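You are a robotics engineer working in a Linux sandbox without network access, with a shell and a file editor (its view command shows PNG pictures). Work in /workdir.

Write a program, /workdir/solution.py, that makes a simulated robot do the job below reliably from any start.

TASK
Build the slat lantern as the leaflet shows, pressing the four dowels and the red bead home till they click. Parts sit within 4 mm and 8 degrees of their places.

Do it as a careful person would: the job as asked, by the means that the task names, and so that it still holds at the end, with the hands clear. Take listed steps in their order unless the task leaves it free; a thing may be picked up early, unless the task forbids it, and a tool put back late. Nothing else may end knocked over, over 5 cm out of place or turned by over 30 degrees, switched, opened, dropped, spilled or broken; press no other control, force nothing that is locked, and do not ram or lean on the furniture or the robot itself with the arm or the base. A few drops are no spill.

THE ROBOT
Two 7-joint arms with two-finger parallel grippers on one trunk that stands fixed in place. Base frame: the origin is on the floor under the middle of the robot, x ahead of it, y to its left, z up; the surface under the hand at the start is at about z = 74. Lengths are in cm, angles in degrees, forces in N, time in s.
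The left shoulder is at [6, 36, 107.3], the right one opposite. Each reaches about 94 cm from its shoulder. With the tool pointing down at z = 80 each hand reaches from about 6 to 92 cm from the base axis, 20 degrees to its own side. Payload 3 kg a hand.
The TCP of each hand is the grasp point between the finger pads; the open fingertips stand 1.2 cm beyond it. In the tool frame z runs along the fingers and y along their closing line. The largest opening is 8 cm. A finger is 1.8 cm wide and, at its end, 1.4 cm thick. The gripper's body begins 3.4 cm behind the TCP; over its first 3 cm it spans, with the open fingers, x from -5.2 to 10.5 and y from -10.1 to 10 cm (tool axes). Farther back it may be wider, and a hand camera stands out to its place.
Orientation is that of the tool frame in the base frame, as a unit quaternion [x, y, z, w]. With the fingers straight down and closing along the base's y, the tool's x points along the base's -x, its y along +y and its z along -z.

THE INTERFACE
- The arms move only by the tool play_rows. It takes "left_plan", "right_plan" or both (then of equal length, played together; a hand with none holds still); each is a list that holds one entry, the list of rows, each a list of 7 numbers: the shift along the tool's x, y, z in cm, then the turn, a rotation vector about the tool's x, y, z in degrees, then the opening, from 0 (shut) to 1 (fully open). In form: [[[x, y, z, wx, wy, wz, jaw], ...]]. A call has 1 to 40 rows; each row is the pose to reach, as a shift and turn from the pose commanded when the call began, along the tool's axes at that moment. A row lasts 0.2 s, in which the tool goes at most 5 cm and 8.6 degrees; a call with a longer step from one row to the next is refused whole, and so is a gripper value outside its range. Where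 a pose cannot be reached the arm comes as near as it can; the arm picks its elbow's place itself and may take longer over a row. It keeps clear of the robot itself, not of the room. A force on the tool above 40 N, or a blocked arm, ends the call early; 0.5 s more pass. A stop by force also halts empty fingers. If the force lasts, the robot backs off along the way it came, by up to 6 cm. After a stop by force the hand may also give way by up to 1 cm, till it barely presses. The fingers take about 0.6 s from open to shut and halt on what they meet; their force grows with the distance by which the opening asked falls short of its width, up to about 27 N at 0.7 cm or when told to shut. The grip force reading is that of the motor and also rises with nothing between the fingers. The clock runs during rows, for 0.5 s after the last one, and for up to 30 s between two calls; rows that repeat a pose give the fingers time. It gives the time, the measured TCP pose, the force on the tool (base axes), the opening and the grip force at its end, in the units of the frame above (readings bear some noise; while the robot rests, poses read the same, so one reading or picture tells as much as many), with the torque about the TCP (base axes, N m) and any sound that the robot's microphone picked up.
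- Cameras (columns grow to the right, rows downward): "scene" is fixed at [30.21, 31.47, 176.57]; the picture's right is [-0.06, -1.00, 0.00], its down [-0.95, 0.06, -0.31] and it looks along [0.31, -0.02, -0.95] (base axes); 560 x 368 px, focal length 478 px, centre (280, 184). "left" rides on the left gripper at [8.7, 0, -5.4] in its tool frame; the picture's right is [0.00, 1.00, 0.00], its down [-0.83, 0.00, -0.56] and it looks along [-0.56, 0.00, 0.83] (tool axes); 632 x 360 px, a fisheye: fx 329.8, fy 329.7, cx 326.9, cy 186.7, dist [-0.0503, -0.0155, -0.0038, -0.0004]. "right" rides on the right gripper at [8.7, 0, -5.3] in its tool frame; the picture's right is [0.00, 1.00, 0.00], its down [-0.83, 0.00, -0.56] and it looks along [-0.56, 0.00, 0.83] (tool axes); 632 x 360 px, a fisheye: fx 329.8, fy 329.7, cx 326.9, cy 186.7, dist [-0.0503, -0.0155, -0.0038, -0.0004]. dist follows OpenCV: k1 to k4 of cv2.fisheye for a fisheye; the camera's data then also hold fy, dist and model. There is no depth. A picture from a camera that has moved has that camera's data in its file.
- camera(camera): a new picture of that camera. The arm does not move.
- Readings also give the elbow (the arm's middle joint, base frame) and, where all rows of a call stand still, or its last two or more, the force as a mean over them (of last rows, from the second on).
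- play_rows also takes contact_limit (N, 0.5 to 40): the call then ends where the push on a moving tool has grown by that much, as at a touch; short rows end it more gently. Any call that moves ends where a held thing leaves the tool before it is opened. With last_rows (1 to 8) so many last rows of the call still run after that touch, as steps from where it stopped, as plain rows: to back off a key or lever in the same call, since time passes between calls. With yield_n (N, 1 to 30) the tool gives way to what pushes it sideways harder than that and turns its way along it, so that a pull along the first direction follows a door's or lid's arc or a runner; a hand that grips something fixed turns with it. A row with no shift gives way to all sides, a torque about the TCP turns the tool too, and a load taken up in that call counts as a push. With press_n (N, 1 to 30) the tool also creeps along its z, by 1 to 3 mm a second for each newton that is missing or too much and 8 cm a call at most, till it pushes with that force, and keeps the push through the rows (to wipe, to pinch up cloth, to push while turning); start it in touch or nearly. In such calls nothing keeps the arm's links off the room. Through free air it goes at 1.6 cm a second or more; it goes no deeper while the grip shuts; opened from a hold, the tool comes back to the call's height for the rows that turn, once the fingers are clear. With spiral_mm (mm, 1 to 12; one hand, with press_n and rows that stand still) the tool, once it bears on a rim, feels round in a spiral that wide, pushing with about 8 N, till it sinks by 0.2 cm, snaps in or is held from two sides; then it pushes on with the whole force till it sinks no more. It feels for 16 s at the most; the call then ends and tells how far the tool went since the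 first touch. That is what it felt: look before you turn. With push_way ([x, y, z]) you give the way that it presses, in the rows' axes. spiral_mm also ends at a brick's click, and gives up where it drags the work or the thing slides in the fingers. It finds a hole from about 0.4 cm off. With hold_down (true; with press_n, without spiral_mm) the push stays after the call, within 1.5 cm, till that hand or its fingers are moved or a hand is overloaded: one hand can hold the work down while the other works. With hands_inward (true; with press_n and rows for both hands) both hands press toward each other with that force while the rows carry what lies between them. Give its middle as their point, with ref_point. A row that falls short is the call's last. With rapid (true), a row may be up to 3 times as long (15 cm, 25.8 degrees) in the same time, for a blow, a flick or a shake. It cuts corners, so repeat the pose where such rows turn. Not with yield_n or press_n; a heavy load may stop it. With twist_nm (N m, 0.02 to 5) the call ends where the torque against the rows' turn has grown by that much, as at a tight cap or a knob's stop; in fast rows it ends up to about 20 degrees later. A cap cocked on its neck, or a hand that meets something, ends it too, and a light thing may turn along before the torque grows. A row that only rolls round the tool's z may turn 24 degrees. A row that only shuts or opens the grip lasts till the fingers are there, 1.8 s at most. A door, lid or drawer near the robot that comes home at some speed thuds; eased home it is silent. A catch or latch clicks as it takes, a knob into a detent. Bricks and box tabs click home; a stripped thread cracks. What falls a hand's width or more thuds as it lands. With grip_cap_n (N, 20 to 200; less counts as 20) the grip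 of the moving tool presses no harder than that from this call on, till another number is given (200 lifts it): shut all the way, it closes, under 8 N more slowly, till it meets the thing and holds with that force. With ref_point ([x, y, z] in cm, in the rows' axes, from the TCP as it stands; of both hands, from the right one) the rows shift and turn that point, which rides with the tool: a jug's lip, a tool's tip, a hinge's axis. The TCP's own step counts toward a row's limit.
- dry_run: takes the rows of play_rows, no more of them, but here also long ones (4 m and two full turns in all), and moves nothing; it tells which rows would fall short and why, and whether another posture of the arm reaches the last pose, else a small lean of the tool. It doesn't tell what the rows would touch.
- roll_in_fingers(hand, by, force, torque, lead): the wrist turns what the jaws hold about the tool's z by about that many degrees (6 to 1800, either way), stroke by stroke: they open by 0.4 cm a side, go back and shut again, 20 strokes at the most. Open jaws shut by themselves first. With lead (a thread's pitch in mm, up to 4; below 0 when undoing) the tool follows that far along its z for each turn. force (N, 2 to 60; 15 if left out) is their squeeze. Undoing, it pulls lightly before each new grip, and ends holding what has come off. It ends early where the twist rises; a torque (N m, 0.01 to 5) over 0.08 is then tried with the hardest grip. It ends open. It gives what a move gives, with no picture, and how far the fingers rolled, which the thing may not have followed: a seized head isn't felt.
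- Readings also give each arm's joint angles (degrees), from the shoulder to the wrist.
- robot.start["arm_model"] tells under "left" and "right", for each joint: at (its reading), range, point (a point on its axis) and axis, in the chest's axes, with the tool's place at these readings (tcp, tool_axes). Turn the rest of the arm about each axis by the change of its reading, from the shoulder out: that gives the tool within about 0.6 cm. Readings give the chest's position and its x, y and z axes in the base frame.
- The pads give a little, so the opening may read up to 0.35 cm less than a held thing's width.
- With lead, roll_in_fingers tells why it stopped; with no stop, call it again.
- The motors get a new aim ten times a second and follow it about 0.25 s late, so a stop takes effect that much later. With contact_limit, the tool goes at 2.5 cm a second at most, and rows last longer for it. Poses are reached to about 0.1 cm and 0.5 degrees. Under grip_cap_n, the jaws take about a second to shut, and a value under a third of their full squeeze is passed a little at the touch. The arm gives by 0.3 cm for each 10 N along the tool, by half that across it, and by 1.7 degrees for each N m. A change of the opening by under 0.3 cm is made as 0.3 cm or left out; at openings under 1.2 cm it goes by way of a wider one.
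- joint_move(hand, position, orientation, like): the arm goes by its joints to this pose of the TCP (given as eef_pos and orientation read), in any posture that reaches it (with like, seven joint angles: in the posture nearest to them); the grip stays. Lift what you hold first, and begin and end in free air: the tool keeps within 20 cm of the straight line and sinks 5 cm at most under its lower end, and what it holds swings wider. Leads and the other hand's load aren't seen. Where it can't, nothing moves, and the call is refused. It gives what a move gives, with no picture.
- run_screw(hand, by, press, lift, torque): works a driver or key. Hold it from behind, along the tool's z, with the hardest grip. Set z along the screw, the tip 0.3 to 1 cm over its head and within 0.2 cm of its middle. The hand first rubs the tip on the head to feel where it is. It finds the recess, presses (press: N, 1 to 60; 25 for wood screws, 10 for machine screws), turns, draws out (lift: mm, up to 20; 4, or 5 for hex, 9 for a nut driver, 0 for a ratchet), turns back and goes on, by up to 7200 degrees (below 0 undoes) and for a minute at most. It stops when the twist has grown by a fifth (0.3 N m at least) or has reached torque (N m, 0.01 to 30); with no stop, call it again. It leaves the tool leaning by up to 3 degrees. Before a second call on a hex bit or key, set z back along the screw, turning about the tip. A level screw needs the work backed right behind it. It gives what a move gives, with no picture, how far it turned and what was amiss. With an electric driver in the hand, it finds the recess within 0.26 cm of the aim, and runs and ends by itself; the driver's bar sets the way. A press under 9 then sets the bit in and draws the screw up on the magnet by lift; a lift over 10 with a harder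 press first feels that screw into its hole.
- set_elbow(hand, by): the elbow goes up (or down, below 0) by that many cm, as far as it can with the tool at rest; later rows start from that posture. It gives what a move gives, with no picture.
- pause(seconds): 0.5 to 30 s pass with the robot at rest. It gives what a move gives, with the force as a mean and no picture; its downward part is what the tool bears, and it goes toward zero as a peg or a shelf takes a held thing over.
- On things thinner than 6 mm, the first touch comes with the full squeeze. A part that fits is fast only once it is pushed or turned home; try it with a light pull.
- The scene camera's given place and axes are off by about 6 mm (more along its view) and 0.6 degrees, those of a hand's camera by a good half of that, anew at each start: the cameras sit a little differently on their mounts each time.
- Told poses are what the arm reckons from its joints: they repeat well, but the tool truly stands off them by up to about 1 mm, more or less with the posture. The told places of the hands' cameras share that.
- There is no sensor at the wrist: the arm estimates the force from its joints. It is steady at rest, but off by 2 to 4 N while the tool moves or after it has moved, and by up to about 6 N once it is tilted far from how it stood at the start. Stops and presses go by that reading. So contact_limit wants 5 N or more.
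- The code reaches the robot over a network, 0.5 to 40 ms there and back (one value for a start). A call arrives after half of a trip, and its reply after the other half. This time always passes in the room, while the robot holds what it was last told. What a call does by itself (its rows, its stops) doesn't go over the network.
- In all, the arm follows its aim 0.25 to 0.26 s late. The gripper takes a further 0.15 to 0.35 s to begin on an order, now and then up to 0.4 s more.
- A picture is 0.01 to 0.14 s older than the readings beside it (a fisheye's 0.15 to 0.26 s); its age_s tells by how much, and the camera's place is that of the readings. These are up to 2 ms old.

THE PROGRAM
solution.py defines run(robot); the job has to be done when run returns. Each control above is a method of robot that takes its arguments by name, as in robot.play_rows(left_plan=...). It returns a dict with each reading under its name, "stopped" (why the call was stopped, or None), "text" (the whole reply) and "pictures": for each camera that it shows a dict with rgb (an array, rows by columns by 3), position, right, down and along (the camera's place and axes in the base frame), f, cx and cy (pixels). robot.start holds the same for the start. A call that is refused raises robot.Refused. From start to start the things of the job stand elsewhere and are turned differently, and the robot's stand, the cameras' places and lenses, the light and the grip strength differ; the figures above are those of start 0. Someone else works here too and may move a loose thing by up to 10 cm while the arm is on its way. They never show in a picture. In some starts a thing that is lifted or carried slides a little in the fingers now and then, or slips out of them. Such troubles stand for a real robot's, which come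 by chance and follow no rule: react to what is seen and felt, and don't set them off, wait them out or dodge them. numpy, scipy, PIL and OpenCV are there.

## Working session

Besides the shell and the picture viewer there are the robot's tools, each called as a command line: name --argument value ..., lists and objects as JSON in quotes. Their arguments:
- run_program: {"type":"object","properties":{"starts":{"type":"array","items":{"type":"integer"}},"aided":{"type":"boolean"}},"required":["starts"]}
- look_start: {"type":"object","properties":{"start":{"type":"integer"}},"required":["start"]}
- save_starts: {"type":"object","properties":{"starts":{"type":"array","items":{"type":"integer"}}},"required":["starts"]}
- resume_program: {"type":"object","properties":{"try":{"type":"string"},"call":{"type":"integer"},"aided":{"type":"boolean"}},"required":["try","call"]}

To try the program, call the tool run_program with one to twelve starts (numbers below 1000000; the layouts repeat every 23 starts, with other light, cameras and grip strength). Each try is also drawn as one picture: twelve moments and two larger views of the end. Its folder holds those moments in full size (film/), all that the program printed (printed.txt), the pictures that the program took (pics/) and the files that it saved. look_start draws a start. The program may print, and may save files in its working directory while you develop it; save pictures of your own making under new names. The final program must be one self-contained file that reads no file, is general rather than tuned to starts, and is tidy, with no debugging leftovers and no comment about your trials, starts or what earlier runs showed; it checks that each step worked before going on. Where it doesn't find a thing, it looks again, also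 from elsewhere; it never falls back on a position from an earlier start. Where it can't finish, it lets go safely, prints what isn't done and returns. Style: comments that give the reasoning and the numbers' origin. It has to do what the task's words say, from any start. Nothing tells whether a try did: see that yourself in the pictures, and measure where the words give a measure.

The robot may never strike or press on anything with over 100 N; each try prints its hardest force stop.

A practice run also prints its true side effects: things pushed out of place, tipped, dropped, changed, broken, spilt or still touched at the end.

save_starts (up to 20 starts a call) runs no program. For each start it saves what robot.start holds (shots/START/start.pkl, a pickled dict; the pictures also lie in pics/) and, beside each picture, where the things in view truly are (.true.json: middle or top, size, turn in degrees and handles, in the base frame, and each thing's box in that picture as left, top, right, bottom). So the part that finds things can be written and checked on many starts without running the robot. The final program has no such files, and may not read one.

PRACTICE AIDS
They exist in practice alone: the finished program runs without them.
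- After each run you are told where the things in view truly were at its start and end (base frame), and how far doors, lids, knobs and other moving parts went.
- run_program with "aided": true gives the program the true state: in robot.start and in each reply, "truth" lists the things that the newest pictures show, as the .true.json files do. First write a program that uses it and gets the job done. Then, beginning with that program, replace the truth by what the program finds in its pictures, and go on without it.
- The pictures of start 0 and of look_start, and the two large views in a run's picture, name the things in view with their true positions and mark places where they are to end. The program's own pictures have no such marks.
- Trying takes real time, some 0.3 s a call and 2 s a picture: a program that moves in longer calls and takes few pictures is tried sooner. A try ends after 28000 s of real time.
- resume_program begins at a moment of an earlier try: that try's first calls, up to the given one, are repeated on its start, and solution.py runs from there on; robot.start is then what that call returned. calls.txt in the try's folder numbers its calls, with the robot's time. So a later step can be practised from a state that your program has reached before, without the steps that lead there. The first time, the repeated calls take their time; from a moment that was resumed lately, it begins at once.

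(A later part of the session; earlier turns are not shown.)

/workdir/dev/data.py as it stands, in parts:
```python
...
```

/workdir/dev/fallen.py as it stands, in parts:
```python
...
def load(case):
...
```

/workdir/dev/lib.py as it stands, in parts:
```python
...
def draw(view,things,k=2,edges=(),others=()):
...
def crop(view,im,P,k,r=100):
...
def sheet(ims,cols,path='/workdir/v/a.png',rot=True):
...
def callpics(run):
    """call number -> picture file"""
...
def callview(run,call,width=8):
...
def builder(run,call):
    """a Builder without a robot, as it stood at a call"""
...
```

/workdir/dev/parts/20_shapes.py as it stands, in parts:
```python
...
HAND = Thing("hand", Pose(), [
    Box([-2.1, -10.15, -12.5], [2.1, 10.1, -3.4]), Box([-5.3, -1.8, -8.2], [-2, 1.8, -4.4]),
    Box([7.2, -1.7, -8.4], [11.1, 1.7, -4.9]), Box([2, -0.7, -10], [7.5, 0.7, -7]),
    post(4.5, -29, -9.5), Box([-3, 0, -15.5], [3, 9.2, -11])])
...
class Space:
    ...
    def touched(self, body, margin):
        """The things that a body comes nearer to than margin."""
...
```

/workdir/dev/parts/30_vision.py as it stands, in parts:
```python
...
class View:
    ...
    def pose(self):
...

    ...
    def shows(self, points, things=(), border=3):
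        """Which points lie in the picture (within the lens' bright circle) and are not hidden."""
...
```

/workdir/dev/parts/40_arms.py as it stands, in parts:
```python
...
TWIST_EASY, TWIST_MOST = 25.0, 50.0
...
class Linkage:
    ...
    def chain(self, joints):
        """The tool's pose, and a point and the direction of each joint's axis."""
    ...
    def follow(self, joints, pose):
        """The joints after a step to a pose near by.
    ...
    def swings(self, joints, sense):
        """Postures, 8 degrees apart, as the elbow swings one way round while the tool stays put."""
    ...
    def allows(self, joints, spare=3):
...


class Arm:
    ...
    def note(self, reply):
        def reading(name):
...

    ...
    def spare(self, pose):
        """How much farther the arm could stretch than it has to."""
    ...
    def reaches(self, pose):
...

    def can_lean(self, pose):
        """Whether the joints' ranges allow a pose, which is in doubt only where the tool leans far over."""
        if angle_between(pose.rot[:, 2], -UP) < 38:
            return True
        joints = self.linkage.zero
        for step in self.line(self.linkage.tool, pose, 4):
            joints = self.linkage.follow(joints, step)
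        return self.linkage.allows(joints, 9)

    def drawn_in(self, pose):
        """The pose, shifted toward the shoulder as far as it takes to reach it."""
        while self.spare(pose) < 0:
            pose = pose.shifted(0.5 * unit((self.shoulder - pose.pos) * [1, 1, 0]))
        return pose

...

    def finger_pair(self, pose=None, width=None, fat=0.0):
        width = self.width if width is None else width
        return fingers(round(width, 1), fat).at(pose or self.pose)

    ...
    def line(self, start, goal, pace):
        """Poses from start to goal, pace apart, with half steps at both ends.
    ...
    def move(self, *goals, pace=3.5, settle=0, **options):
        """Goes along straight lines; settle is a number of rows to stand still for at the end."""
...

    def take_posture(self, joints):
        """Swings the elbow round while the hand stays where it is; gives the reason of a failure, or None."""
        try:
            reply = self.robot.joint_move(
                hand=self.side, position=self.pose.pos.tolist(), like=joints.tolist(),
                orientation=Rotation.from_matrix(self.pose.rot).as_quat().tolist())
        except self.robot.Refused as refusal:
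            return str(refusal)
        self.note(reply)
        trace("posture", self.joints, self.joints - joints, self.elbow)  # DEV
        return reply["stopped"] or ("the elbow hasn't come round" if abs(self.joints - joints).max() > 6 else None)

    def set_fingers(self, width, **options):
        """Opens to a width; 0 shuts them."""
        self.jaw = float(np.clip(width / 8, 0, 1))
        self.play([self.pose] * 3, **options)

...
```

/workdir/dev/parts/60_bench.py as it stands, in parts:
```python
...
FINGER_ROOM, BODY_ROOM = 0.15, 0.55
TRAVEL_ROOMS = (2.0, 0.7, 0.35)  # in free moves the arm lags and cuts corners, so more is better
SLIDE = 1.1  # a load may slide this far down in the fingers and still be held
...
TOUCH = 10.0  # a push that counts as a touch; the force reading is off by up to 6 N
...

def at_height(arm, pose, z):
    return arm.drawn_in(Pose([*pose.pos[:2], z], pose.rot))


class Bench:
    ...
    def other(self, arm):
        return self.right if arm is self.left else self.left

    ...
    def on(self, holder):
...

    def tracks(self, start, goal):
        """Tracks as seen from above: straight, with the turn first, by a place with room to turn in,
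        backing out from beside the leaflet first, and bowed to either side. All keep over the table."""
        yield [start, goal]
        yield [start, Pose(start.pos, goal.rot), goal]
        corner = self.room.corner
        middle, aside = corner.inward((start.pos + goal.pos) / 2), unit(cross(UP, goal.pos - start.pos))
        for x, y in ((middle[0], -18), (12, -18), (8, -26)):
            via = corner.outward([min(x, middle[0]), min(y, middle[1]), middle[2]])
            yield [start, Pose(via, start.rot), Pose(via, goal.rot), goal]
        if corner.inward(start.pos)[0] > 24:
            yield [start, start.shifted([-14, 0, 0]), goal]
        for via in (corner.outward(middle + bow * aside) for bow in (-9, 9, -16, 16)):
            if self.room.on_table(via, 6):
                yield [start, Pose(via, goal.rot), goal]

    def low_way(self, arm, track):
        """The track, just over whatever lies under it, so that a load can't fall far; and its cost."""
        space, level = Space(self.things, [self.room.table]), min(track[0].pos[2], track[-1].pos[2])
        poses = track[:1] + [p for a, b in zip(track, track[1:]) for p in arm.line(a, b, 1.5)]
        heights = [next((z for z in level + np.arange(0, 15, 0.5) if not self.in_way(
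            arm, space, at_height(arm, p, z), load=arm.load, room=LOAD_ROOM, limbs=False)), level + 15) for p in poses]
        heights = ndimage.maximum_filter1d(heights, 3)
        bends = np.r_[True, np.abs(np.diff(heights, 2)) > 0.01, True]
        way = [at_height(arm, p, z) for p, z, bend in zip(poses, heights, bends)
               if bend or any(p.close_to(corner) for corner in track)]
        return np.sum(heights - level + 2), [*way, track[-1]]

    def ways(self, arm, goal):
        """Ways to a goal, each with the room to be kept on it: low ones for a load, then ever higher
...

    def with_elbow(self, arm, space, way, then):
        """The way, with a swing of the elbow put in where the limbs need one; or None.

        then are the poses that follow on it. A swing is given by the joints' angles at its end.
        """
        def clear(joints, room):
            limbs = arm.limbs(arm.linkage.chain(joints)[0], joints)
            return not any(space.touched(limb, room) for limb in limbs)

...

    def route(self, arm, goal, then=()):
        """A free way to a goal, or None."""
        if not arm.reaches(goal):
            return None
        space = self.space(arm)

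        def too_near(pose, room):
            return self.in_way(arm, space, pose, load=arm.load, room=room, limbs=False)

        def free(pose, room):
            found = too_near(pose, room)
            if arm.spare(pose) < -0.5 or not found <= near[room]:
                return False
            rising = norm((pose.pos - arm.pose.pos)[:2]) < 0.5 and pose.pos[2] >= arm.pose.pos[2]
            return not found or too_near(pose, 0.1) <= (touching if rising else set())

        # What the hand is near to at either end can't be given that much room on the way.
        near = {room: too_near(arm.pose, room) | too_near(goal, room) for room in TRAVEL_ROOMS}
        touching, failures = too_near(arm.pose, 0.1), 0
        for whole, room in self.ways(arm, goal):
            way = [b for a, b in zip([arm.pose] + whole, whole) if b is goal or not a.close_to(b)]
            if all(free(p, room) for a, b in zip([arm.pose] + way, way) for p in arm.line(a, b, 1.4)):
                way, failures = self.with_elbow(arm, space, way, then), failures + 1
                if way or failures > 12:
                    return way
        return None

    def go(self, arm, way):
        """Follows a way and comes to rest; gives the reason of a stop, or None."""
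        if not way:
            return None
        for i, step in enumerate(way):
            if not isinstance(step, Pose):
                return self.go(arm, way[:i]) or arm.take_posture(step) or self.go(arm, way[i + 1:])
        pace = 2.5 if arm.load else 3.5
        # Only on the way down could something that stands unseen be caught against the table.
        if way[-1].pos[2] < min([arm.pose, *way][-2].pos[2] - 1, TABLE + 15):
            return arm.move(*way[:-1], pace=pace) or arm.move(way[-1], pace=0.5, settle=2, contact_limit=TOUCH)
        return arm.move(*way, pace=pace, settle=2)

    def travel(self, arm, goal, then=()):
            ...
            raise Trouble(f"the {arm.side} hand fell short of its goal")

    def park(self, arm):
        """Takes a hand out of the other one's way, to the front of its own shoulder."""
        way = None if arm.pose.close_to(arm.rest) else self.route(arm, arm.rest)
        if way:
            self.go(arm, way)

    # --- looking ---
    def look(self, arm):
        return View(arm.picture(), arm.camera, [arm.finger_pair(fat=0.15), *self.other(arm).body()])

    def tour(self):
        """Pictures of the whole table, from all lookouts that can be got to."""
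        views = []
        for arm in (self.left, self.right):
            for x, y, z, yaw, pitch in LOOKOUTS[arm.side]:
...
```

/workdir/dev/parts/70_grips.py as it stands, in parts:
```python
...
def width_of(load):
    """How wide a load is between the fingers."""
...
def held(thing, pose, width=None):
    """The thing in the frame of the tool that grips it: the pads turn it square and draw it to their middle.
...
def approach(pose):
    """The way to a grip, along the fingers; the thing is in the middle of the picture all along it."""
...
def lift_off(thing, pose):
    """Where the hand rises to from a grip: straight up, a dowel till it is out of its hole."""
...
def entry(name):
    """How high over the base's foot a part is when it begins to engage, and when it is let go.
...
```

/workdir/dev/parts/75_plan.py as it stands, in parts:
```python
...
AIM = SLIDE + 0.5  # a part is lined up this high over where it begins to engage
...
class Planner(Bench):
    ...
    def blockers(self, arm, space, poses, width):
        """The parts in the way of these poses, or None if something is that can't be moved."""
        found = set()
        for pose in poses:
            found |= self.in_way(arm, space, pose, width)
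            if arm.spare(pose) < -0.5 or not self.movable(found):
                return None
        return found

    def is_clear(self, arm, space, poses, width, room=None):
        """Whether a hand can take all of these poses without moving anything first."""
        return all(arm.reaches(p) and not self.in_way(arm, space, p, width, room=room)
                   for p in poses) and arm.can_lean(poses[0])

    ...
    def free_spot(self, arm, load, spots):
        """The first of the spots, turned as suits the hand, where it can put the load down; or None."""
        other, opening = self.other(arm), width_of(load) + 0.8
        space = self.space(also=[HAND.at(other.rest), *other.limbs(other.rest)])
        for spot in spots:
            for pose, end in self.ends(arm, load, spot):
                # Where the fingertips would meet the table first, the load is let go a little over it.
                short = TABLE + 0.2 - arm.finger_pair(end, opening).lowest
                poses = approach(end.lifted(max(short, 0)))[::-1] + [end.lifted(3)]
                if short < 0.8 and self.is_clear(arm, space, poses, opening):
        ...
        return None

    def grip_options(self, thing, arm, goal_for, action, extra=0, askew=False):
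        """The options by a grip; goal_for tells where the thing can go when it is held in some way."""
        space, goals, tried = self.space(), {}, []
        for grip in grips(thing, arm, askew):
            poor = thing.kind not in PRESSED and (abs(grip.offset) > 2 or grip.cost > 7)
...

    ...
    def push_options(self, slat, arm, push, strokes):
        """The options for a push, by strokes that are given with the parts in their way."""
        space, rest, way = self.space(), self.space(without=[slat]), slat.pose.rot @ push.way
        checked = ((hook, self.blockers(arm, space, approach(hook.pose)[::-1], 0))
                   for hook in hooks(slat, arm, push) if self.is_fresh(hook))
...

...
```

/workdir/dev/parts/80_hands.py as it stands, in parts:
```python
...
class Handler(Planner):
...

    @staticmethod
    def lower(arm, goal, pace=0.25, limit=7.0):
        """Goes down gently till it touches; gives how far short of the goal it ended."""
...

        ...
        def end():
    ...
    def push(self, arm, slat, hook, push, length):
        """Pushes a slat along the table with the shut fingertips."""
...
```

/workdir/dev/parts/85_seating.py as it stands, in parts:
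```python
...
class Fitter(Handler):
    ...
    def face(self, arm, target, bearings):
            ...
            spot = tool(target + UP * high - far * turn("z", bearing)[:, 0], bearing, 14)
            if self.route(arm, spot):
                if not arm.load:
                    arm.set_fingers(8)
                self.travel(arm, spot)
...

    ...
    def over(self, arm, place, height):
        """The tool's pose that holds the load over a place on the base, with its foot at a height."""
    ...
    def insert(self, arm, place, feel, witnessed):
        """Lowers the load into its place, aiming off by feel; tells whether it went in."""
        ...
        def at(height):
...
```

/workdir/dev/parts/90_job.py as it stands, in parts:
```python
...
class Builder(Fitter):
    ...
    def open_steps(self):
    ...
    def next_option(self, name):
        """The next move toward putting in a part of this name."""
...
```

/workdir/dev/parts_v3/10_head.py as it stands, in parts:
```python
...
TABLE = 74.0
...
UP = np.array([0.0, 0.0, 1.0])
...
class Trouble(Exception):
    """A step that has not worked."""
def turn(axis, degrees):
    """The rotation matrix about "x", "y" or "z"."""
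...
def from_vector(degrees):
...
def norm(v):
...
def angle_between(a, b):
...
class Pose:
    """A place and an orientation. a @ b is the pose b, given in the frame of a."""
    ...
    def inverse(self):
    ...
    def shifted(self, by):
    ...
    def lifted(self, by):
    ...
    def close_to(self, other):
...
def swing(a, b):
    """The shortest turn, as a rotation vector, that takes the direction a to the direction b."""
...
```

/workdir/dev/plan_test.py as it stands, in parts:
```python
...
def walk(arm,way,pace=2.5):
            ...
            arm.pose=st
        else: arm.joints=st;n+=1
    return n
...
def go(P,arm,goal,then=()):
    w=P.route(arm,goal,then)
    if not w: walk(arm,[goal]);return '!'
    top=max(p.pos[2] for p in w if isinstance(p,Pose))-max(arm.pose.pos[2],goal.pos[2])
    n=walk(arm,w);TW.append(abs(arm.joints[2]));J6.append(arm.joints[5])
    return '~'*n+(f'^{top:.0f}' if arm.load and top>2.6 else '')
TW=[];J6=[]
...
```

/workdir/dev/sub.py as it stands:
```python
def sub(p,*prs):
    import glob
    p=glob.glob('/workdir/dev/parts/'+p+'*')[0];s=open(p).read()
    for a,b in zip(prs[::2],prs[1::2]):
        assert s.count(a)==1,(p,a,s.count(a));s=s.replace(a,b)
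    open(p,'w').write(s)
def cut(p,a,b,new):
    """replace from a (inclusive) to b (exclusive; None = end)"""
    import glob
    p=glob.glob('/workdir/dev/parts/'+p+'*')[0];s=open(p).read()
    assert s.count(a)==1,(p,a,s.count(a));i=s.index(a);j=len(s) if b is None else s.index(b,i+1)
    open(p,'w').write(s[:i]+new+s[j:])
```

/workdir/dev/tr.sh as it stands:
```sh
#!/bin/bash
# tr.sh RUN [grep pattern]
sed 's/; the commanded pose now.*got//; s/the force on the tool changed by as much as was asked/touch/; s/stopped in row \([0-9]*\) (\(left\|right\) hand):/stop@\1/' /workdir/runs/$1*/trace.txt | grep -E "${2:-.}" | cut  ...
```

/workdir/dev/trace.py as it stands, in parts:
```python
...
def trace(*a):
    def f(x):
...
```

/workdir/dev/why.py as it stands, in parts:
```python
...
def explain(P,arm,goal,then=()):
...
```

```bash
cd /workdir && python3 - <<'EOF'
from PIL import Image
import glob
for r in (72,77,79,76,74,73):
    fs=sorted(glob.glob(f'runs/024_start{r}/film/*'))
    print(r,[f.split('/')[-1] for f in fs][-3:], Image.open(fs[-1]).size)
EOF
cat dev/fallen.py
```

```text
72 ['09_1519s.png', '10_1804s.png', '11_2191s.png'] (640, 400)
77 ['09_431s.png', '10_537s.png', '11_647s.png'] (640, 400)
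79 ['09_346s.png', '10_433s.png', '11_503s.png'] (640, 400)
76 ['09_1330s.png', '10_1647s.png', '11_1889s.png'] (640, 400)
74 ['09_1245s.png', '10_1547s.png', '11_1784s.png'] (640, 400)
73 ['09_644s.png', '10_894s.png', '11_958s.png'] (640, 400)
import sys,re,time; sys.path.insert(0,'/workdir/dev')
import lib
from lib import *
def cases(runs):
    """(run, drop call, end call, name, where) for each injected or real drop"""
    out=[]
    for run in runs:
        L=open(f'/workdir/runs/{run}/trace.txt').read().splitlines();last=None;src=None
        for l in L:
            c=int(l[1:l.index(']')])
            m=re.search(r'===== .* : \w+ (.*) (left|right) \[(.*?)\]',l)
            if m: src=(m.group(1),np.array(m.group(3).split(),float));last=c
            m=re.search(r'\] missing (.*?) (\(|None)',l)
            if m and src and m.group(1)==src[0] and last is not None: out.append((run,last,c,*src));last=None
    return out
def load(case):
    run,a,c,name,pos=case;b=builder(run,a);t=min([t for t in b.things if t.name==name],key=lambda t:norm(t.pose.pos-pos))
    (b.loose if t in b.loose else b.seated).remove(t)
    cp=callpics(run);ks=[k for k in cp if a<k<=c][-10:];st,cams=laststate(run,a)
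    V=[mkview(ld(cp[k]),cams,reading(run,k,ld(cp[k])['side'])[2]) for k in ks]
    for arm in (b.left,b.right): arm.joints,arm.pose,arm.width=reading(run,c,arm.side)
    return b,V,name
RUNS=[os.path.basename(r) for r in sorted(glob.glob('/workdir/runs/023_*'))]
if __name__=='__main__':
    C=cases(RUNS if not sys.argv[1:] or not sys.argv[1].startswith('0') or len(sys.argv[1])<3 else [os.path.basename(r) for r in sorted(glob.glob('/workdir/runs/'+sys.argv.pop(1)+'*'))]);ims=[]
    for i,c in enumerate(C):
        if sys.argv[1:] and str(i) not in sys.argv[1:]: continue
        b,V,name=load(c);t0=time.time();S=[]
        lib.trace=lambda *a:S.append(a)
        f=find_anyhow(name,V,b.room,b.things)
        print(i,c[0],c[2],name,f'{time.time()-t0:.0f}s',f and (f.middle.round(1),round(f.pose.tilt),bool(f.rests)),[(float(s),*m.round(1).tolist(),t) for s,m,t,r in S[-1][2]][:4],[(a[1].round(1).tolist(),round(float(a[2]),2)) for a in S[:-1]],flush=True)
        if f:
            for v in best_views(f,V,b.things,2): ims.append(crop(v,draw(v,[f],1,others=b.things),f.middle,1,110))
    if ims: sheet(ims,6)
```

```bash
cd /workdir && python3 - <<'EOF'
import sys; sys.path.insert(0,'dev')
from lib import *
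ims=[]
for r,P in ((72,[78.8,52,74.7]),(77,[60.5,17.7,77]),(79,[74.5,3.2,75.3]),(76,[59.5,2.2,74.9]),(74,[66.8,4.2,77]),(73,[82.5,21,74.4])):
    run=f'024_start{r}';cp=callpics(run);ks=sorted(cp)[-10:]
    V=[callview(run,k) for k in ks];P=np.array(P,float)
    V=sorted([v for v in V if v.shows(P[None])[0]],key=lambda v:norm(v.pose.pos-P))[:3]
    for v in V: ims.append(crop(v,draw(v,[],2),P,2,150))
    ims+= [ims[-1]*0]*(3-len(V))
sheet(ims,6)
EOF
```

```text
(no output)
```

View /workdir/v/a.png

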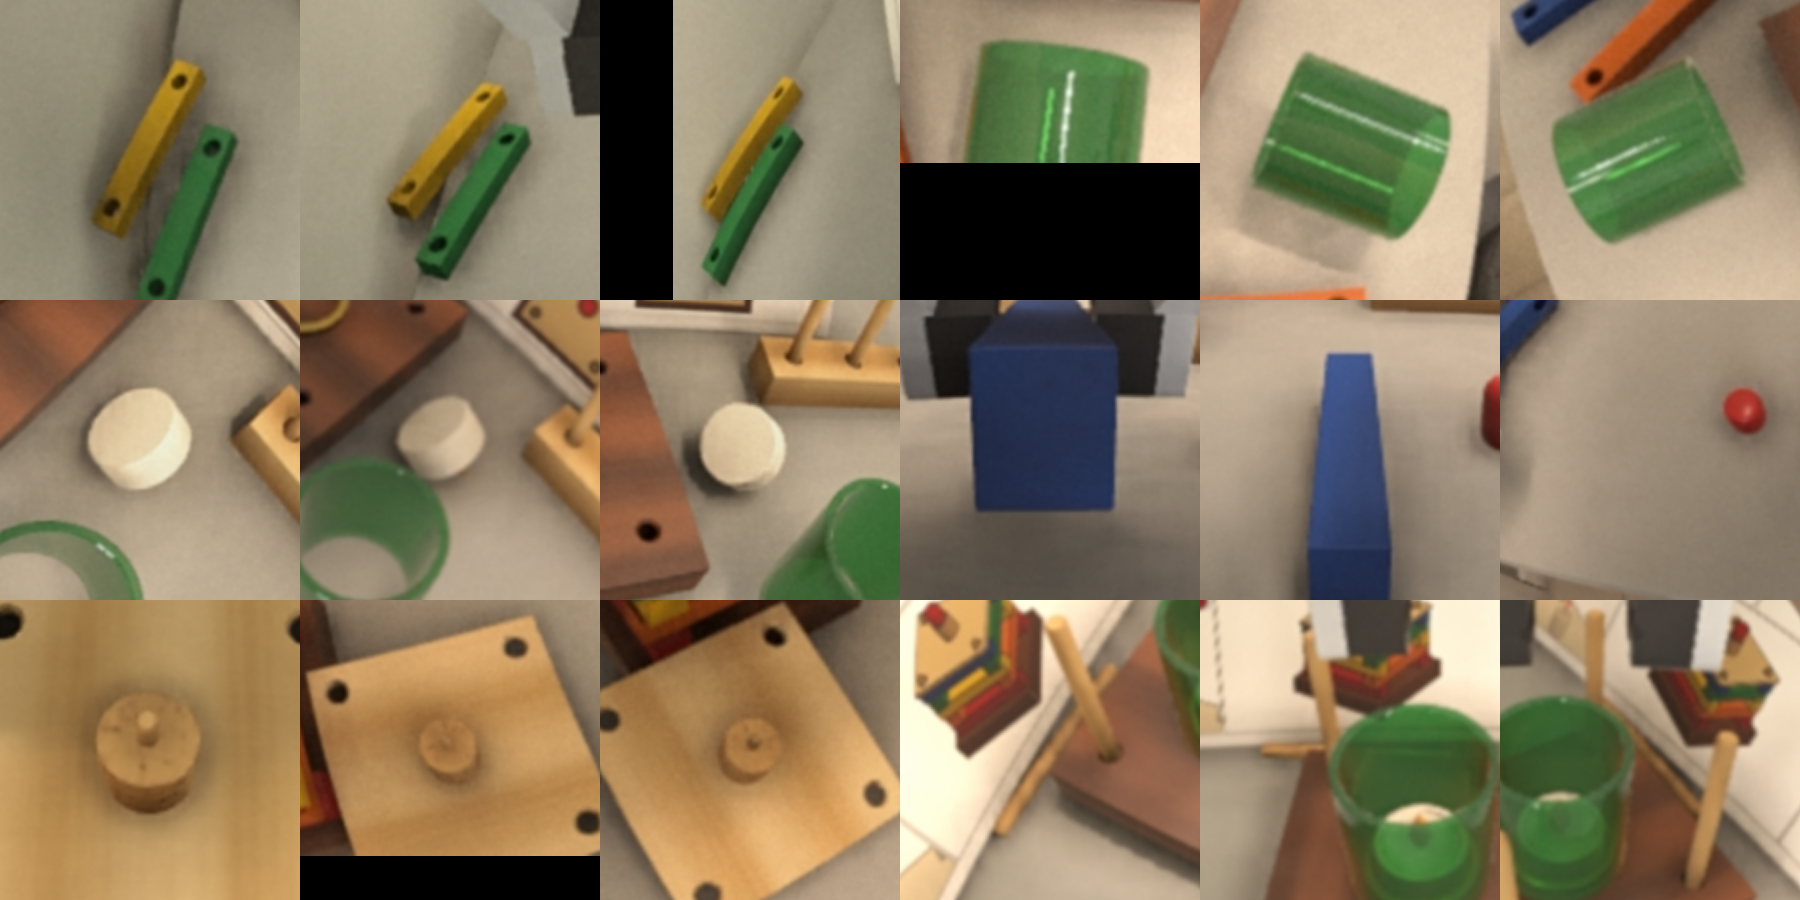

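```bash
cd /workdir && for d in runs/02[0-4]_start*; do python3 - $d <<'EOF'
import sys,re
d=sys.argv[1]
try: L=open(d+'/trace.txt').read().splitlines()
except: sys.exit()
last='';n=0
for l in L:
    if '=====' in l: last=l;n+=1
    if 'travel' in l and 'left the tool' in l or 'slipped out' in l or ('lifted' in l or 'lower' in l) and 'left the tool' in l:
        print(d[5:],'move',n,re.sub(r'.*: ','',last)[:48],'|',re.sub(r'stopped in row (\d+).*measured one','row\\1',l)[:75])
EOF
done; ls -d runs/02[0-4]_start* | wc -l
```

```text
020_start14 move 3 shift blue slat left [70.15 23.04 74.  ] 4 -4.70 | [79] travel left 14 row9 [63.2  17.38 82.5 ] [ 22.8  29.5  -4.5 118.6   2.2
020_start5 move 25 build bead left [61.25 18.04 74.  ] 12 0 3.60 (0 | [527] travel left 5 row18 [57.78 35.71 91.35] [  6.2   8.7  -5.8 133.5   1.
022_start49 move 19 build blue slat left [61.02 33.05 74.  ] 0 0 3.3 | [432] travel left 3 row10 [71.19 30.37 95.1 ] [  1.4  28.1   4.   96.3  -1.
024_start77 move 5 build shade left [61.67 18.26 74.  ] 0 0 7.30 (0 | [143] travel left 9 row15 [68.84 15.68 86.77] [ 14.8  33.8   3.4 101.7  -2.
024_start78 move 29 build blue slat left [59.51 11.32 74.  ] 0 0 3.3 | [630] travel left 9 row11 [62.76 12.17 85.14] [ 11.   29.6  12.1 112.9  -9.
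31
```

```bash
cd /workdir && cat dev/why.py; dev/tr.sh 024_start72 "." 200 | awk -F'[][]' '$2>=442 && $2<=452' | grep -v refit;  dev/tr.sh 024_start74 "." 200 | awk -F'[][]' '$2>=653 && $2<=662' | grep -v refit; dev/tr.sh 024_start76 "." 200 | awk -F'[][]' '$2>=736 && $2<=746' | grep -v "refit\|anyhow"; dev/tr.sh 024_start76 "." 200 | grep -B6 -m1 "no free way" | grep -v "refit\|anyhow"; dev/tr.sh 024_start71 "." 200 | grep -B3 -m1 "no free way"
```

```text
import sys; sys.path.insert(0,'/workdir/dev')
from plan_test import *
def parts(P,A,sp,pose,w):
    out=[]
    for n,b,r in [('fing',A.finger_pair(pose,w),FINGER_ROOM)]+[(k,Thing('h',pose,[s]),BODY_ROOM) for k,s in zip('body box cam stalk link knob'.split(),HAND.solids)]+[(l.name,l,BODY_ROOM) for l in A.limbs(pose)]:
        for t in sp.touched(b,r):
            d=min(t.distance(b.skin()).min(),b.distance(t.skin()).min());out.append(f'{n}/{t.name}:{d:.1f}')
    return out
def hard(s,name,xy):
    P=setup(s);t=min(P.named(name),key=lambda t:norm(t.pose.pos[:2]-xy));P.loose=[x for x in P.loose if x is t or x.kind!='slat'];return P,t
def explain(P,arm,goal,then=()):
    sp=P.space(arm)
    print('ROUTE',arm.side,'from',arm.pose.pos,to_vector(arm.pose.rot@DOWN),'to',goal.pos,to_vector(goal.rot@DOWN),'joints',arm.joints.round(),'spare %.1f %.1f roll %.0f %.0f steep %.0f'%(arm.spare(arm.pose),arm.spare(goal),arm.roll(arm.pose),arm.roll(goal),angle_between(goal.rot[:,2],-UP)))
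    for nm,p in(('start',arm.pose),('goal',goal)):
        print(' ',nm,[t.name for t in P.in_way(arm,sp,p,load=arm.load,room=.1,limbs=False)],[t.name for t in P.in_way(arm,sp,p,load=arm.load,room=.35,limbs=False)],parts(P,arm,sp,p,arm.width))
    W=[];we=P.with_elbow
    def w2(*a): W.append(a);return we(*a)
    P.with_elbow=w2;r=P.route(arm,goal,then);del P.with_elbow;print('  elbow tries',len(W),'ok' if r else 'NONE')
    for a in W[:1]+W[-1:]:
        poses=[arm.pose,*a[2],*then];j=arm.joints;k=0
        for u,v in zip(poses,poses[1:]):
            for p in arm.line(u,v,2.5):
                j=arm.linkage.follow(j,p);T=[(l.name,t.name) for l in arm.limbs(arm.linkage.chain(j)[0],j) for t in sp.touched(l,BODY_ROOM)]
                if (T or not arm.linkage.allows(j) or abs(j[2])>TWIST_MOST) and k<1: print('   bad',p.pos,j.round(),T);k+=1
        print('   end',j.round(),T,arm.linkage.allows(j))
    return r
[442] ===== orange slat : shift orange slat left [59.62  1.5  74.9 ] -44 0 3.00 (55.85,3.80,79.60 r[ 0. 90. -0.])
[444] posture [ 24.5  38.    7.8 105.5 -22.4  29.1  50. ] [ 1.   -0.05 -0.94 -0.16  0.66  0.25 -0.27] [ 29.1   24.18 127.21]
[447] travel left 3 None [54.74  0.78 80.57] [  41.6   31.6   -4.8  119.9 -109.3   24.6  -38.5] [ 24.09  20.91 129.89]
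[449] down None [-0.04 -0.01 -0.04] [ 0.6  0.8 -0.9] [  38.4   42.4   -4.9  108.6 -111.3   22.2  -38.3]
[450] gripped orange slat 1.48 [ 0.6  0.8 -0.9] (-0.44,-0.75,0.97 r[-85.2 -34.3 -34.3])
[451] lifted None 1.48 [ 0.2  1.8 -2.1]
[451] TROUBLE there is no free way for the left hand
[451] TROUBLE too there is no free way for the left hand
[653] sits roof 0.08 [ 0.16 -0.56 -0.3 ] (-0.53,-0.20,9.60 r[-0.2 -0.8 -0.3]) top [-0.58 -0.18 13.2 ]
[653] anyhow roof [(0.53, array([66.96,  4.68, 75.8 ]), 0, True), (0.87, array([66.8 ,  4.2 , 77.13]), 14, False)]
[653] missing roof (66.82,4.62,75.38 r[13.6 -0.1 -4.3]) 13.65
[653] ===== roof : build roof left [66.82  4.62 75.38] -28 0 3.90 (0.00,0.00,9.90 r[0. 0. 0.])
[657] travel left 2 None [66.67  0.97 83.76] [ 36.1  53.2  -0.4  70.9 -23.7  73.3 -46.8] [ 30.49  18.19 119.6 ]
[659] down None [-0.03  0.01  0.05] [0.4 0.1 1.9] [ 34.3  55.3  -1.2  76.2 -25.2  65.3 -45.3]
[660] gripped roof 2.11 [0.3 0.1 1.9] (-0.70,-0.00,2.67 r[117.9 121.2  14.9])
[661] lifted None 2.11 [ 1.5  0.3 -0.2]
[661] TROUBLE there is no free way for the left hand
[661] TROUBLE too there is no free way for the left hand
[662] travel right 3 None [ 75.87 -16.23 102.02] [ 25.3  40.3 -15.1  67.   11.1  78.8  10.9] [ 30.91 -26.59 126.2 ]
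[736] sits blue slat 0.00 [0. 0. 0.] (0.00,4.30,8.40 r[ 0.  0. -0.]) top [0.  4.3 9.9]
[736] missing blue slat (62.94,13.27,74.90 r[61.1 80.8 80.8]) 90.00
[736] ===== blue slat : shift blue slat left [62.94 13.27 74.9 ] 28 2 4.27 (62.40,35.95,74.90 r[   0.  -127.3  127.3])
[738] posture [ 16.6 -12.  -13.8 137.8  -3.5  54.3   5.1] [-1.98  0.06  1.94  0.02  0.42 -0.06 -0.39] [  7.82  37.51 139.89]
[741] travel left 3 None [60.38 17.18 81.69] [  7.5  30.7  20.4 123.7  86.   -5.  -99. ] [ 28.21  30.2  130.5 ]
[743] down None [-0.   -0.   -0.01] [ 2.8 -1.5 -0.3] [  12.3   42.6   15.9  109.9  101.7   -5.3 -115.3]
[744] gripped blue slat 1.44 [ 2.1 -0.6 -0.8] (-1.48,0.75,1.93 r[ 88.1  21.7 -21.7])
[745] lifted None 1.44 [ 1.1 -2.1 -1.3]
[745] TROUBLE there is no free way for the left hand
[745] TROUBLE too there is no free way for the left hand
[746] travel right 2 None [ 57.77 -12.22  99.94] [ 18.    8.3   6.9 119.1  -1.3  52.8  25.4] [ 17.7  -31.22 137.39]
[380] posture [ 26.   36.    6.  107.7  -8.6  34.2  37.9] [ 0.52  0.04 -0.58 -0.09  0.36 -0.11 -0.17] [ 28.31  24.2  128.01]
[383] travel left 3 None [59.1   2.13 80.63] [  43.7   35.2  -12.   114.  -107.6   18.3  -41. ] [ 25.1   20.11 128.5 ]
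[385] down None [-0.1  -0.04  0.  ] [-0.6 -0.6  0. ] [  40.1   46.   -11.2  102.6 -108.9   16.5  -40.4]
[386] gripped orange slat 1.46 [-0.3 -1.   0.1] (-0.43,0.75,1.03 r[  40.9  101.6 -101.6])
[387] lifted None 1.46 [ 1.1 -2.  -1.6]
[387] TROUBLE there is no free way for the left hand
[718] anyhow blue slat [(1.01, array([65.02, 16.37, 74.75]), 0, True), (1.01, array([65.02, 16.37, 74.75]), 0, True), (1.01, array([65.02, 16.37, 74.75]), 0, True), (0.8, array([64.96, 16.34, 74.9 ]),
[718] missing blue slat (65.02,16.37,74.00 r[ -0.   0. -78.]) 0.00
[718] ===== blue slat : push blue slat right [65.02 16.37 74.  ] 24 90 0.00 (Push(spot=array([-5.6,  0. ,  1.5]), way=array([1, 0, 0]), longest=12), np.float64(5.5))
[719] TROUBLE there is no free way for the right hand
```

```bash
cd /workdir && cat > dev/stuck.py <<'EOF'
import sys,re; sys.path.insert(0,'/workdir/dev')
from why import *
def stuck(run,call):
    """Builder as it stood when a pick (or nothing) had just been done at a call; gives (P, arm, goal, then)"""
    L=open(f'/workdir/runs/{run}/trace.txt').read().splitlines()
    k=max(int(l[1:l.index(']')]) for l in L if '=====' in l and int(l[1:l.index(']')])<=call)
    picked=any('lifted' in l and k<int(l[1:l.index(']')])<=call for l in L)
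    P=builder(run,k);o=P.next_option(P.open_steps()[0]);A=o.arm
    for a in (P.left,P.right): a.joints,a.pose,a.width=reading(run,call,a.side)
    print(run,o.action,o.thing.name,A.side,o.grip.pitch,o.grip.offset,picked)
    if not picked: return P,A,A.drawn_in(approach(o.grip.pose)[0]),[o.grip.pose]
    t=o.thing;(P.loose if t in P.loose else P.seated).remove(t);A.load=held(t,o.grip.pose,A.width);A.source=t
    if o.action=='shift':
        e=o.goal@A.load.pose.inverse();return P,A,lift_off(t,e).lifted(SLIDE),[e]
    en,rel=entry(t.name);return P,A,P.over(A,o.goal,en+AIM),[P.over(A,o.goal,rel)]
CASES=[('024_start70',398),('024_start72',451),('024_start74',661),('024_start76',745),('024_start71',719),('024_start70',334)]
if __name__=='__main__':
    for c in CASES: explain(*stuck(*c))
EOF
python3 dev/stuck.py 2>&1 | cut -c1-250
```

```text
024_start70 build dowel left 20 0 False
ROUTE left from [64.94 10.62 86.27] [  1.995 -42.944   3.872] to [77.417 -3.264 89.543] [ -5.026 -19.575 -28.505] joints [ 72.  44. -47. 128.   2. -13.  46.] spare 25.0 4.8 roll 92 45 steep 20
  start [] [] []
  goal [] [] []
  elbow tries 13 NONE
   bad [64.94  10.62  89.543] [ 75.  39. -50. 129.   1. -10.  44.] []
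   end [28. 63.  1. 61. -1. 36.  0.] [] True
   bad [64.94  10.62  91.498] [ 77.  37. -52. 130.   1.  -8.  43.] []
   end [32. 63. -5. 61.  7. 36. -3.] [] True
024_start72 shift orange slat left -44 0 True
ROUTE left from [59.5   0.65 76.93] [  67.129   -0.18  -167.014] to [56.6    4.838 82.013] [-35.95  -35.95  -84.694] joints [  38.   41.   -5.  109. -110.   22.  -40.] spare 22.0 24.9 roll -71 -41 steep 46
  start ['table'] ['table'] []
  goal [] [] []
  elbow tries 13 NONE
   bad [57.448  3.614 81.93 ] [  19.   44.   -3.  104. -105.  -30.   14.] []
   end [  16.   56.   -5.   93. -104.  -51.   42.] [] False
   bad [57.636  3.343 85.013] [-19.  41.  41. 126. -54.  -1. -58.] [('elbow', 'wall')]
   end [-40.  69.  58. 124. -36.  11. -61.] [('elbow', 'wall'), ('elbow', 'door handle')] True
024_start74 build roof left -28 0 True
ROUTE left from [66.75  4.08 79.06] [ 22.599  20.92  -90.784] to [71.668 15.438 89.457] [ 0.25  14.352 -1.985] joints [ 34.  54.  -1.  77. -25.  66. -46.] spare 6.0 5.6 roll -13 60 steep 14
  start ['table', 'red slat', 'base'] ['table', 'red slat', 'base'] []
  goal [] [] []
  elbow tries 0 NONE
024_start76 shift blue slat left 28 2 True
ROUTE left from [62.97 15.56 76.97] [ -8.455 -27.127 -33.233] to [60.189 35.2   78.032] [ -0. -28.  -0.] joints [   9.   42.   20.  112.   96.   -7. -111.] spare 24.9 31.3 roll 23 46 steep 28
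  start ['dowel', 'base', 'table'] ['dowel', 'base', 'table'] []
  goal [] [] []
  elbow tries 0 NONE
024_start71 push blue slat right 24 90 False
ROUTE right from [ 51.86 -41.89 103.3 ] [-0.344 -0.115 -0.115] to [61.225 23.023 82.2  ] [  2.522 -23.911  11.864] joints [ -5. -12.  -2. 138.  -1.  54.  -6.] spare 30.1 4.7 roll 38 88 steep 24
  start [] [] []
  goal ['hand'] ['hand'] ['link/hand:-1.4']
  elbow tries 0 NONE
024_start70 build dowel left -44 0 True
ROUTE left from [70.54 -6.47 78.44] [  66.813    1.069 -165.161] to [68.696 20.284 83.413] [-10.454 -45.187 -24.629] joints [ 56.  60. -30.  87. -47.   8. -85.] spare 9.9 24.5 roll -74 18 steep 46
  start [] [] []
  goal [] [] []
  elbow tries 13 NONE
   bad [68.856 17.962 83.94 ] [ 15.  39.  -5. 124. -23. -30.  -3.] []
   end [  6.  45.   1. 123. -24. -34.   6.] [] False
   bad [68.696 20.284 84.579] [ 11.  38.  -5. 125. -32. -32.  16.] []
   end [ 12.  45.  -6. 122. -29. -35.  14.] [] False
```

```bash
cd /workdir && cp -r dev/parts dev/parts_v4 && cat > /tmp/e2.py <<'EOF'
import sys; sys.path.insert(0,'/workdir/dev')
from sub import *
cut('40','    def can_lean(self, pose):','    def drawn_in','''    def plain_posture(self, pose):
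        """The joints at a pose, for an arm that comes there straight from the posture that it began in."""
        joints = self.linkage.zero
        for step in self.line(self.linkage.tool, pose, 4):
            joints = self.linkage.follow(joints, step)
        return joints

    def can_lean(self, pose):
        """Whether the joints' ranges allow a pose, which is in doubt only where the tool leans far over."""
        return angle_between(pose.rot[:, 2], -UP) < 38 or self.linkage.allows(self.plain_posture(pose), 9)

''')
cut('40','    def take_posture(self, joints):','    def set_fingers','''    def leap(self, pose, joints):
        """Goes by the joints to a pose and a posture; gives the reason of a failure, or None."""
        try:
            reply = self.robot.joint_move(
                hand=self.side, position=pose.pos.tolist(), like=joints.tolist(),
                orientation=Rotation.from_matrix(pose.rot).as_quat().tolist())
        except self.robot.Refused as refusal:
            return str(refusal)
        self.note(reply)
        trace("posture", self.joints, self.joints - joints, self.elbow)  # DEV
        return reply["stopped"] or ("it took another posture" if abs(self.joints - joints).max() > 6 else None)

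''')
sub('40','''    def finger_pair(self, pose=None''','''    def resting_body(self):
        return [HAND.at(self.rest), *self.limbs(self.rest)]

    def finger_pair(self, pose=None''')
sub('60','''def at_height(arm, pose, z):
    return arm.drawn_in(Pose([*pose.pos[:2], z], pose.rot))

''','''# A way is a list of poses, which are joined by straight lines, and of leaps, in which the joints go
# straight to new angles.
Leap = namedtuple("Leap", "pose joints")


def at_height(arm, pose, z):
    return arm.drawn_in(Pose([*pose.pos[:2], z], pose.rot))


def in_way(arm, space, pose, width=None, load=None, room=None, limbs=True):
    """The things that the arm comes too near to at a pose; room is the clearance for all of it."""
    found = space.touched(arm.finger_pair(pose, width), room or FINGER_ROOM)
    for body in (HAND.at(pose), *(arm.limbs(pose) if limbs else ())):
        found |= space.touched(body, room or BODY_ROOM)
    if load:
        found |= space.touched(load.at((pose @ load.pose).lifted(-SLIDE)), room or FINGER_ROOM)
    return found


class Postures:
    """Tells which postures keep an arm's limbs clear and its joints within their ranges.

    An arm that is too near to something already, or too twisted, may only not get worse.
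    """

    def __init__(self, arm, space):
        self.arm, self.space = arm, space
        self.room = next((r for r in (BODY_ROOM, 0, -1, -2) if self.clear(arm.joints, r)), -3)
        self.most = max(TWIST_MOST, abs(arm.joints[2]) + 2)

    def clear(self, joints, room):
        limbs = self.arm.limbs(self.arm.linkage.chain(joints)[0], joints)
        return not any(self.space.touched(limb, room) for limb in limbs)

    def fits(self, joints):
        return self.arm.linkage.allows(joints) and abs(joints[2]) <= self.most and self.clear(joints, self.room)

    def near_hand(self, pose, room):
        return in_way(self.arm, self.space, pose, load=self.arm.load, room=room, limbs=False)

    def run_through(self, joints, poses):
        """The joints at each of the poses, as far as they fit, and the most that the arm twists."""
        found, twist = [joints], 0
        for a, b in zip(poses, poses[1:]):
            for pose in self.arm.line(a, b, 2.5):
                joints = self.arm.linkage.follow(joints, pose)
                twist = max(twist, abs(joints[2]))
                if not self.fits(joints):
                    return found, np.inf
            found.append(joints)
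        return found, twist

    def can_leap(self, start, end, stray, steps):
        """Whether the joints can go straight from start to end; stray is how far the hand may swerve.

        With the wrist or the shoulder stretched out, the arm doesn't take the posture asked.
        """
        if end[5] < 3 or abs(end[1]) < 6:
            return False
        first, last = (self.arm.linkage.chain(joints)[0].pos for joints in (start, end))
        for share in np.linspace(1, 0, steps, endpoint=False):
            joints = start + share * (end - start)
            pose = self.arm.linkage.chain(joints)[0]
            off = pose.pos - first - share * (last - first)
            if norm(off) > stray or off[2] < -4 or not self.fits(joints) or self.near_hand(pose, 0.5 + stray / 10):
                return False
        return True

    def with_elbow(self, way, then):
        """The way, with a swing of the elbow put in where the limbs need one; or None.

        then are the poses that follow on it.
        """
        poses = [self.arm.pose, *way, *then]
        plain, twist = self.run_through(self.arm.joints, poses)
        best = (twist - 12, way)  # a swing has to be worth it
        for i in sorted({0, 1, len(way) // 2, len(way) - 1, len(way)} & set(range(len(plain)))):
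            for sense in (1, -1) if best[0] > TWIST_EASY else ():
                for joints in self.arm.linkage.swings(plain[i], sense):
                    if not self.can_leap(plain[i], joints, 2, 2):
                        break
                    twist = self.run_through(joints, poses[i:])[1] if abs(joints[2]) < best[0] else np.inf
                    if twist < best[0]:
                        best = (twist, [*way[:i], Leap(poses[i], joints), *way[i:]])
        return best[1] if best[0] < np.inf else None

''')
cut('60','''    @staticmethod
    def in_way(''','    def tracks','')
cut('60','    def with_elbow(self, arm, space, way, then):','    # --- looking','''    def route(self, arm, goal, then=()):
        """A free way to a goal, or None."""
        if not arm.reaches(goal):
            return None
        postures = Postures(arm, self.space(arm))
        too_near = postures.near_hand

        def free(pose, room):
            found = too_near(pose, room)
            if arm.spare(pose) < -0.5 or not found <= near[room]:
                return False
            rising = norm((pose.pos - arm.pose.pos)[:2]) < 0.5 and pose.pos[2] >= arm.pose.pos[2]
            return not found or too_near(pose, 0.1) <= (touching if rising else set())

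        # What the hand is near to at either end can't be given that much room on the way.
        near = {room: too_near(arm.pose, room) | too_near(goal, room) for room in TRAVEL_ROOMS}
        touching, failures = too_near(arm.pose, 0.1), 0
        for whole, room in self.ways(arm, goal):
            way = [b for a, b in zip([arm.pose] + whole, whole) if b is goal or not a.close_to(b)]
            if all(free(p, room) for a, b in zip([arm.pose] + way, way) for p in arm.line(a, b, 1.4)):
                way, failures = postures.with_elbow(way, then), failures + 1
                if way or failures > 12:
                    return way
        return None

    def route_by_leap(self, arm, goal, then=()):
        """A way on which the arm first leaps back to its plain posture, with the hand upright; or None.

        After a grip that leans far over, the wrist may stand so that no straight line leads on.
        """
        postures, ghost = Postures(arm, self.space(arm)), copy.copy(arm)
        upright = from_vector(swing(goal.rot[:, 2], -UP)) @ goal.rot
        for rise in (0, 3, 7, 12):
            start = arm.drawn_in(arm.pose.lifted(rise))
            joints, twist = postures.run_through(arm.joints, [arm.pose, start])
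            if twist == np.inf or rise and self.route(arm, start) != [start]:
                continue
            for higher, pos in itertools.product((0, 5, 10), (start.pos, goal.pos, arm.rest.pos)):
                ghost.pose = at_height(arm, Pose(pos, upright), max(start.pos[2], pos[2]) + higher)
                ghost.joints = arm.plain_posture(ghost.pose)
                steps = int(np.abs(ghost.joints - joints[-1]).max() / 3) + 2
                if postures.can_leap(joints[-1], ghost.joints, 12, steps):
                    onward = self.route(ghost, goal, then)
                    if onward:
                        return [start, Leap(ghost.pose, ghost.joints), *onward]
        return None

    def get_clear(self, arm):
        """Takes a hand sideways off whatever it would scrape along as it rises."""
        too_near = Postures(arm, self.space(arm)).near_hand
        touching = too_near(arm.pose, 0.1)
        for far, bearing in itertools.product((0, 1, 2, 3.5), range(0, 360, 45)):
            aside = arm.pose.shifted(far * turn("z", bearing)[:, 0] + UP * min(far, 0.6))
            if all(too_near(p, 0.1) <= touching for p in arm.line(arm.pose, aside, 0.5)) and arm.reaches(aside):
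                if not any(too_near(aside.lifted(rise), TRAVEL_ROOMS[-1]) for rise in (1, 2, 4, 7, 10)):
                    return far and arm.move(aside, pace=0.5, settle=1, contact_limit=TOUCH)
        return None

    def go(self, arm, way):
        """Follows a way and comes to rest; gives the reason of a stop, or None."""
        if not way:
            return None
        for i, step in enumerate(way):
            if isinstance(step, Leap):
                return self.go(arm, way[:i]) or arm.leap(*step) or self.go(arm, way[i + 1:])
        pace = 2.5 if arm.load else 3.5
        # Only on the way down could something that stands unseen be caught against the table.
        if way[-1].pos[2] < min([arm.pose, *way][-2].pos[2] - 1, TABLE + 15):
            return arm.move(*way[:-1], pace=pace) or arm.move(way[-1], pace=0.5, settle=2, contact_limit=TOUCH)
        return arm.move(*way, pace=pace, settle=2)

    def way_out(self, arm, goal, then=()):
        """A way for a hand that has no plain one, or None."""
        self.get_clear(arm)
        return self.route(arm, goal, then) or self.route_by_leap(arm, goal, then)

    def travel(self, arm, goal, then=()):
        """Takes a hand to a goal in free air, in a posture from which it can go on through then."""
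        way = self.route(arm, goal, then)
        if way is None:
            self.park(self.other(arm))
            way = self.way_out(arm, goal, then) or self.route(arm, goal, then[:1])
        if way is None:
            raise Trouble(f"there is no free way for the {arm.side} hand")
        stopped = self.go(arm, way)
        trace("travel", arm.side, len(way), stopped, arm.pose.pos, arm.joints, arm.elbow)  # DEV
        if stopped:
            raise Trouble(f"the {arm.side} hand was stopped on its way ({stopped})")
        if not arm.pose.close_to(goal):
            raise Trouble(f"the {arm.side} hand fell short of its goal")

    def park(self, arm):
        """Takes a hand out of the other one's way, to the front of its own shoulder."""
        if not arm.pose.close_to(arm.rest):
            self.go(arm, self.route(arm, arm.rest) or self.way_out(arm, arm.rest))

''')
sub('60','return self.right if arm is self.left else self.left','return self.right if arm.side == "left" else self.left',
'if not self.in_way(\n            arm, space, at_height','if not in_way(\n            arm, space, at_height',
'''                if self.route(arm, spot):
                    self.travel(arm, spot)
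                    views.append''','''                if not self.route(arm, spot):
                    self.park(arm)
                if self.route(arm, spot):
                    self.travel(arm, spot)
                    views.append''')
sub('75','found |= self.in_way(','found |= in_way(','not self.in_way(arm, space, p, width, room=room)','not in_way(arm, space, p, width, room=room)',
'''        other, opening = self.other(arm), width_of(load) + 0.8
        space = self.space(also=[HAND.at(other.rest), *other.limbs(other.rest)])
''','''        space, opening = self.space(also=self.other(arm).resting_body()), width_of(load) + 0.8
''',
'''        space, goals, tried = self.space(), {}, []
''','''        space, goals, tried = self.space(also=self.other(arm).resting_body()), {}, []
''',
'''        space, rest, way = self.space(), self.space(without=[slat]), slat.pose.rot @ push.way
''','''        space, rest = (self.space(without=ones, also=self.other(arm).resting_body()) for ones in ([], [slat]))
        way = slat.pose.rot @ push.way
''')
sub('85','not self.in_way(arm','not in_way(arm')
EOF
python3 /tmp/e2.py && grep -n "self.in_way\|take_posture" dev/parts/*.py; sed -i 's/P\.in_way(/in_way(/g' dev/why.py dev/plan_test.py
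python3 - <<'EOF'
s=open('/workdir/dev/plan_test.py').read()
s=s.replace("else: arm.joints=st;n+=1","else: arm.pose,arm.joints=st;n+=1").replace("""    w=P.route(arm,goal,then)
    if not w: walk(arm,[goal]);return '!'
""","""    w=P.route(arm,goal,then);L=''
    if not w: w=P.route_by_leap(arm,goal,then);L='LEAP'
    if not w: walk(arm,[goal]);return '!'
""").replace("return '~'*n+","return L+'~'*n+")
open('/workdir/dev/plan_test.py','w').write(s)
s=open('/workdir/dev/why.py').read()
s=s.replace("""    W=[];we=P.with_elbow
    def w2(*a): W.append(a);return we(*a)
    P.with_elbow=w2;r=P.route(arm,goal,then);del P.with_elbow;""","""    W=[];we=Postures.with_elbow
    def w2(*a): W.append(a);return we(*a)
    Postures.with_elbow=w2;r=P.route(arm,goal,then);Postures.with_elbow=we;""").replace("*a[2],*then","*a[1],*then")
open('/workdir/dev/why.py','w').write(s)
s=open('/workdir/dev/stuck.py').read()
s=s.replace("    for c in CASES: explain(*stuck(*c))","""    for c in CASES:
        P,A,g,th=stuck(*c);t0=time.time()
        def mv(p,**k): print('  getclear',p.pos-A.pose.pos);walk(A,[p])
        A.move=mv;w=P.route(A,g,th) or P.way_out(A,g,th)
        print('  ',f'{time.time()-t0:.0f}s',A.pose.pos,w and [('LEAP',s.pose.pos,s.joints.round()) if isinstance(s,Leap) else s.pos for s in w])""")
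open('/workdir/dev/stuck.py','w').write(s)
EOF
python3 dev/stuck.py 2>&1 | sed 's/array//g' | cut -c1-450
```

```text
024_start70 build dowel left 20 0 False
   0s [64.94 10.62 86.27] None
024_start72 shift orange slat left -44 0 True
   9s [59.5   0.65 76.93] None
024_start74 build roof left -28 0 True
  getclear [-0.707 -0.707  0.6  ]
   9s [66.043  3.373 79.66 ] [([66.043,  3.373, 87.16 ]), ([66.208,  3.728, 88.16 ]), ([66.87 ,  5.147, 89.16 ]), ([67.201,  5.857, 89.16 ]), ([67.532,  6.567, 89.66 ]), ([68.525,  8.696, 89.66 ]), ([68.856,  9.406, 90.16 ]), ([71.503, 15.084, 90.16 ]), ([71.668, 15.438, 89.66 ]), ([71.668, 15.438, 89.457])]
024_start76 shift blue slat left 28 2 True
  getclear [-3.5  0.   0.6]
   1s [59.47 15.56 77.57] [([59.47, 15.56, 78.07]), ([59.547, 17.664, 78.07 ]), ([59.598, 19.067, 80.07 ]), ([59.804, 24.679, 80.07 ]), ([59.829, 25.38 , 80.57 ]), ([59.829, 25.38 , 80.57 ]), ([59.829, 25.38 , 80.07 ]), ([59.829, 25.38 , 78.07 ]), ([59.829, 25.38 , 78.07 ]), ([60.189, 35.2  , 78.07 ]), ([60.189, 35.2  , 78.032])]
024_start71 push blue slat left 24 90 False
   0s [ 52.03  34.01 102.95] [([ 61.225,  23.023, 102.95 ]), ([61.225, 23.023, 82.2  ])]
024_start70 build dowel left -44 0 True
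   14s [70.54 -6.47 78.44] None
```

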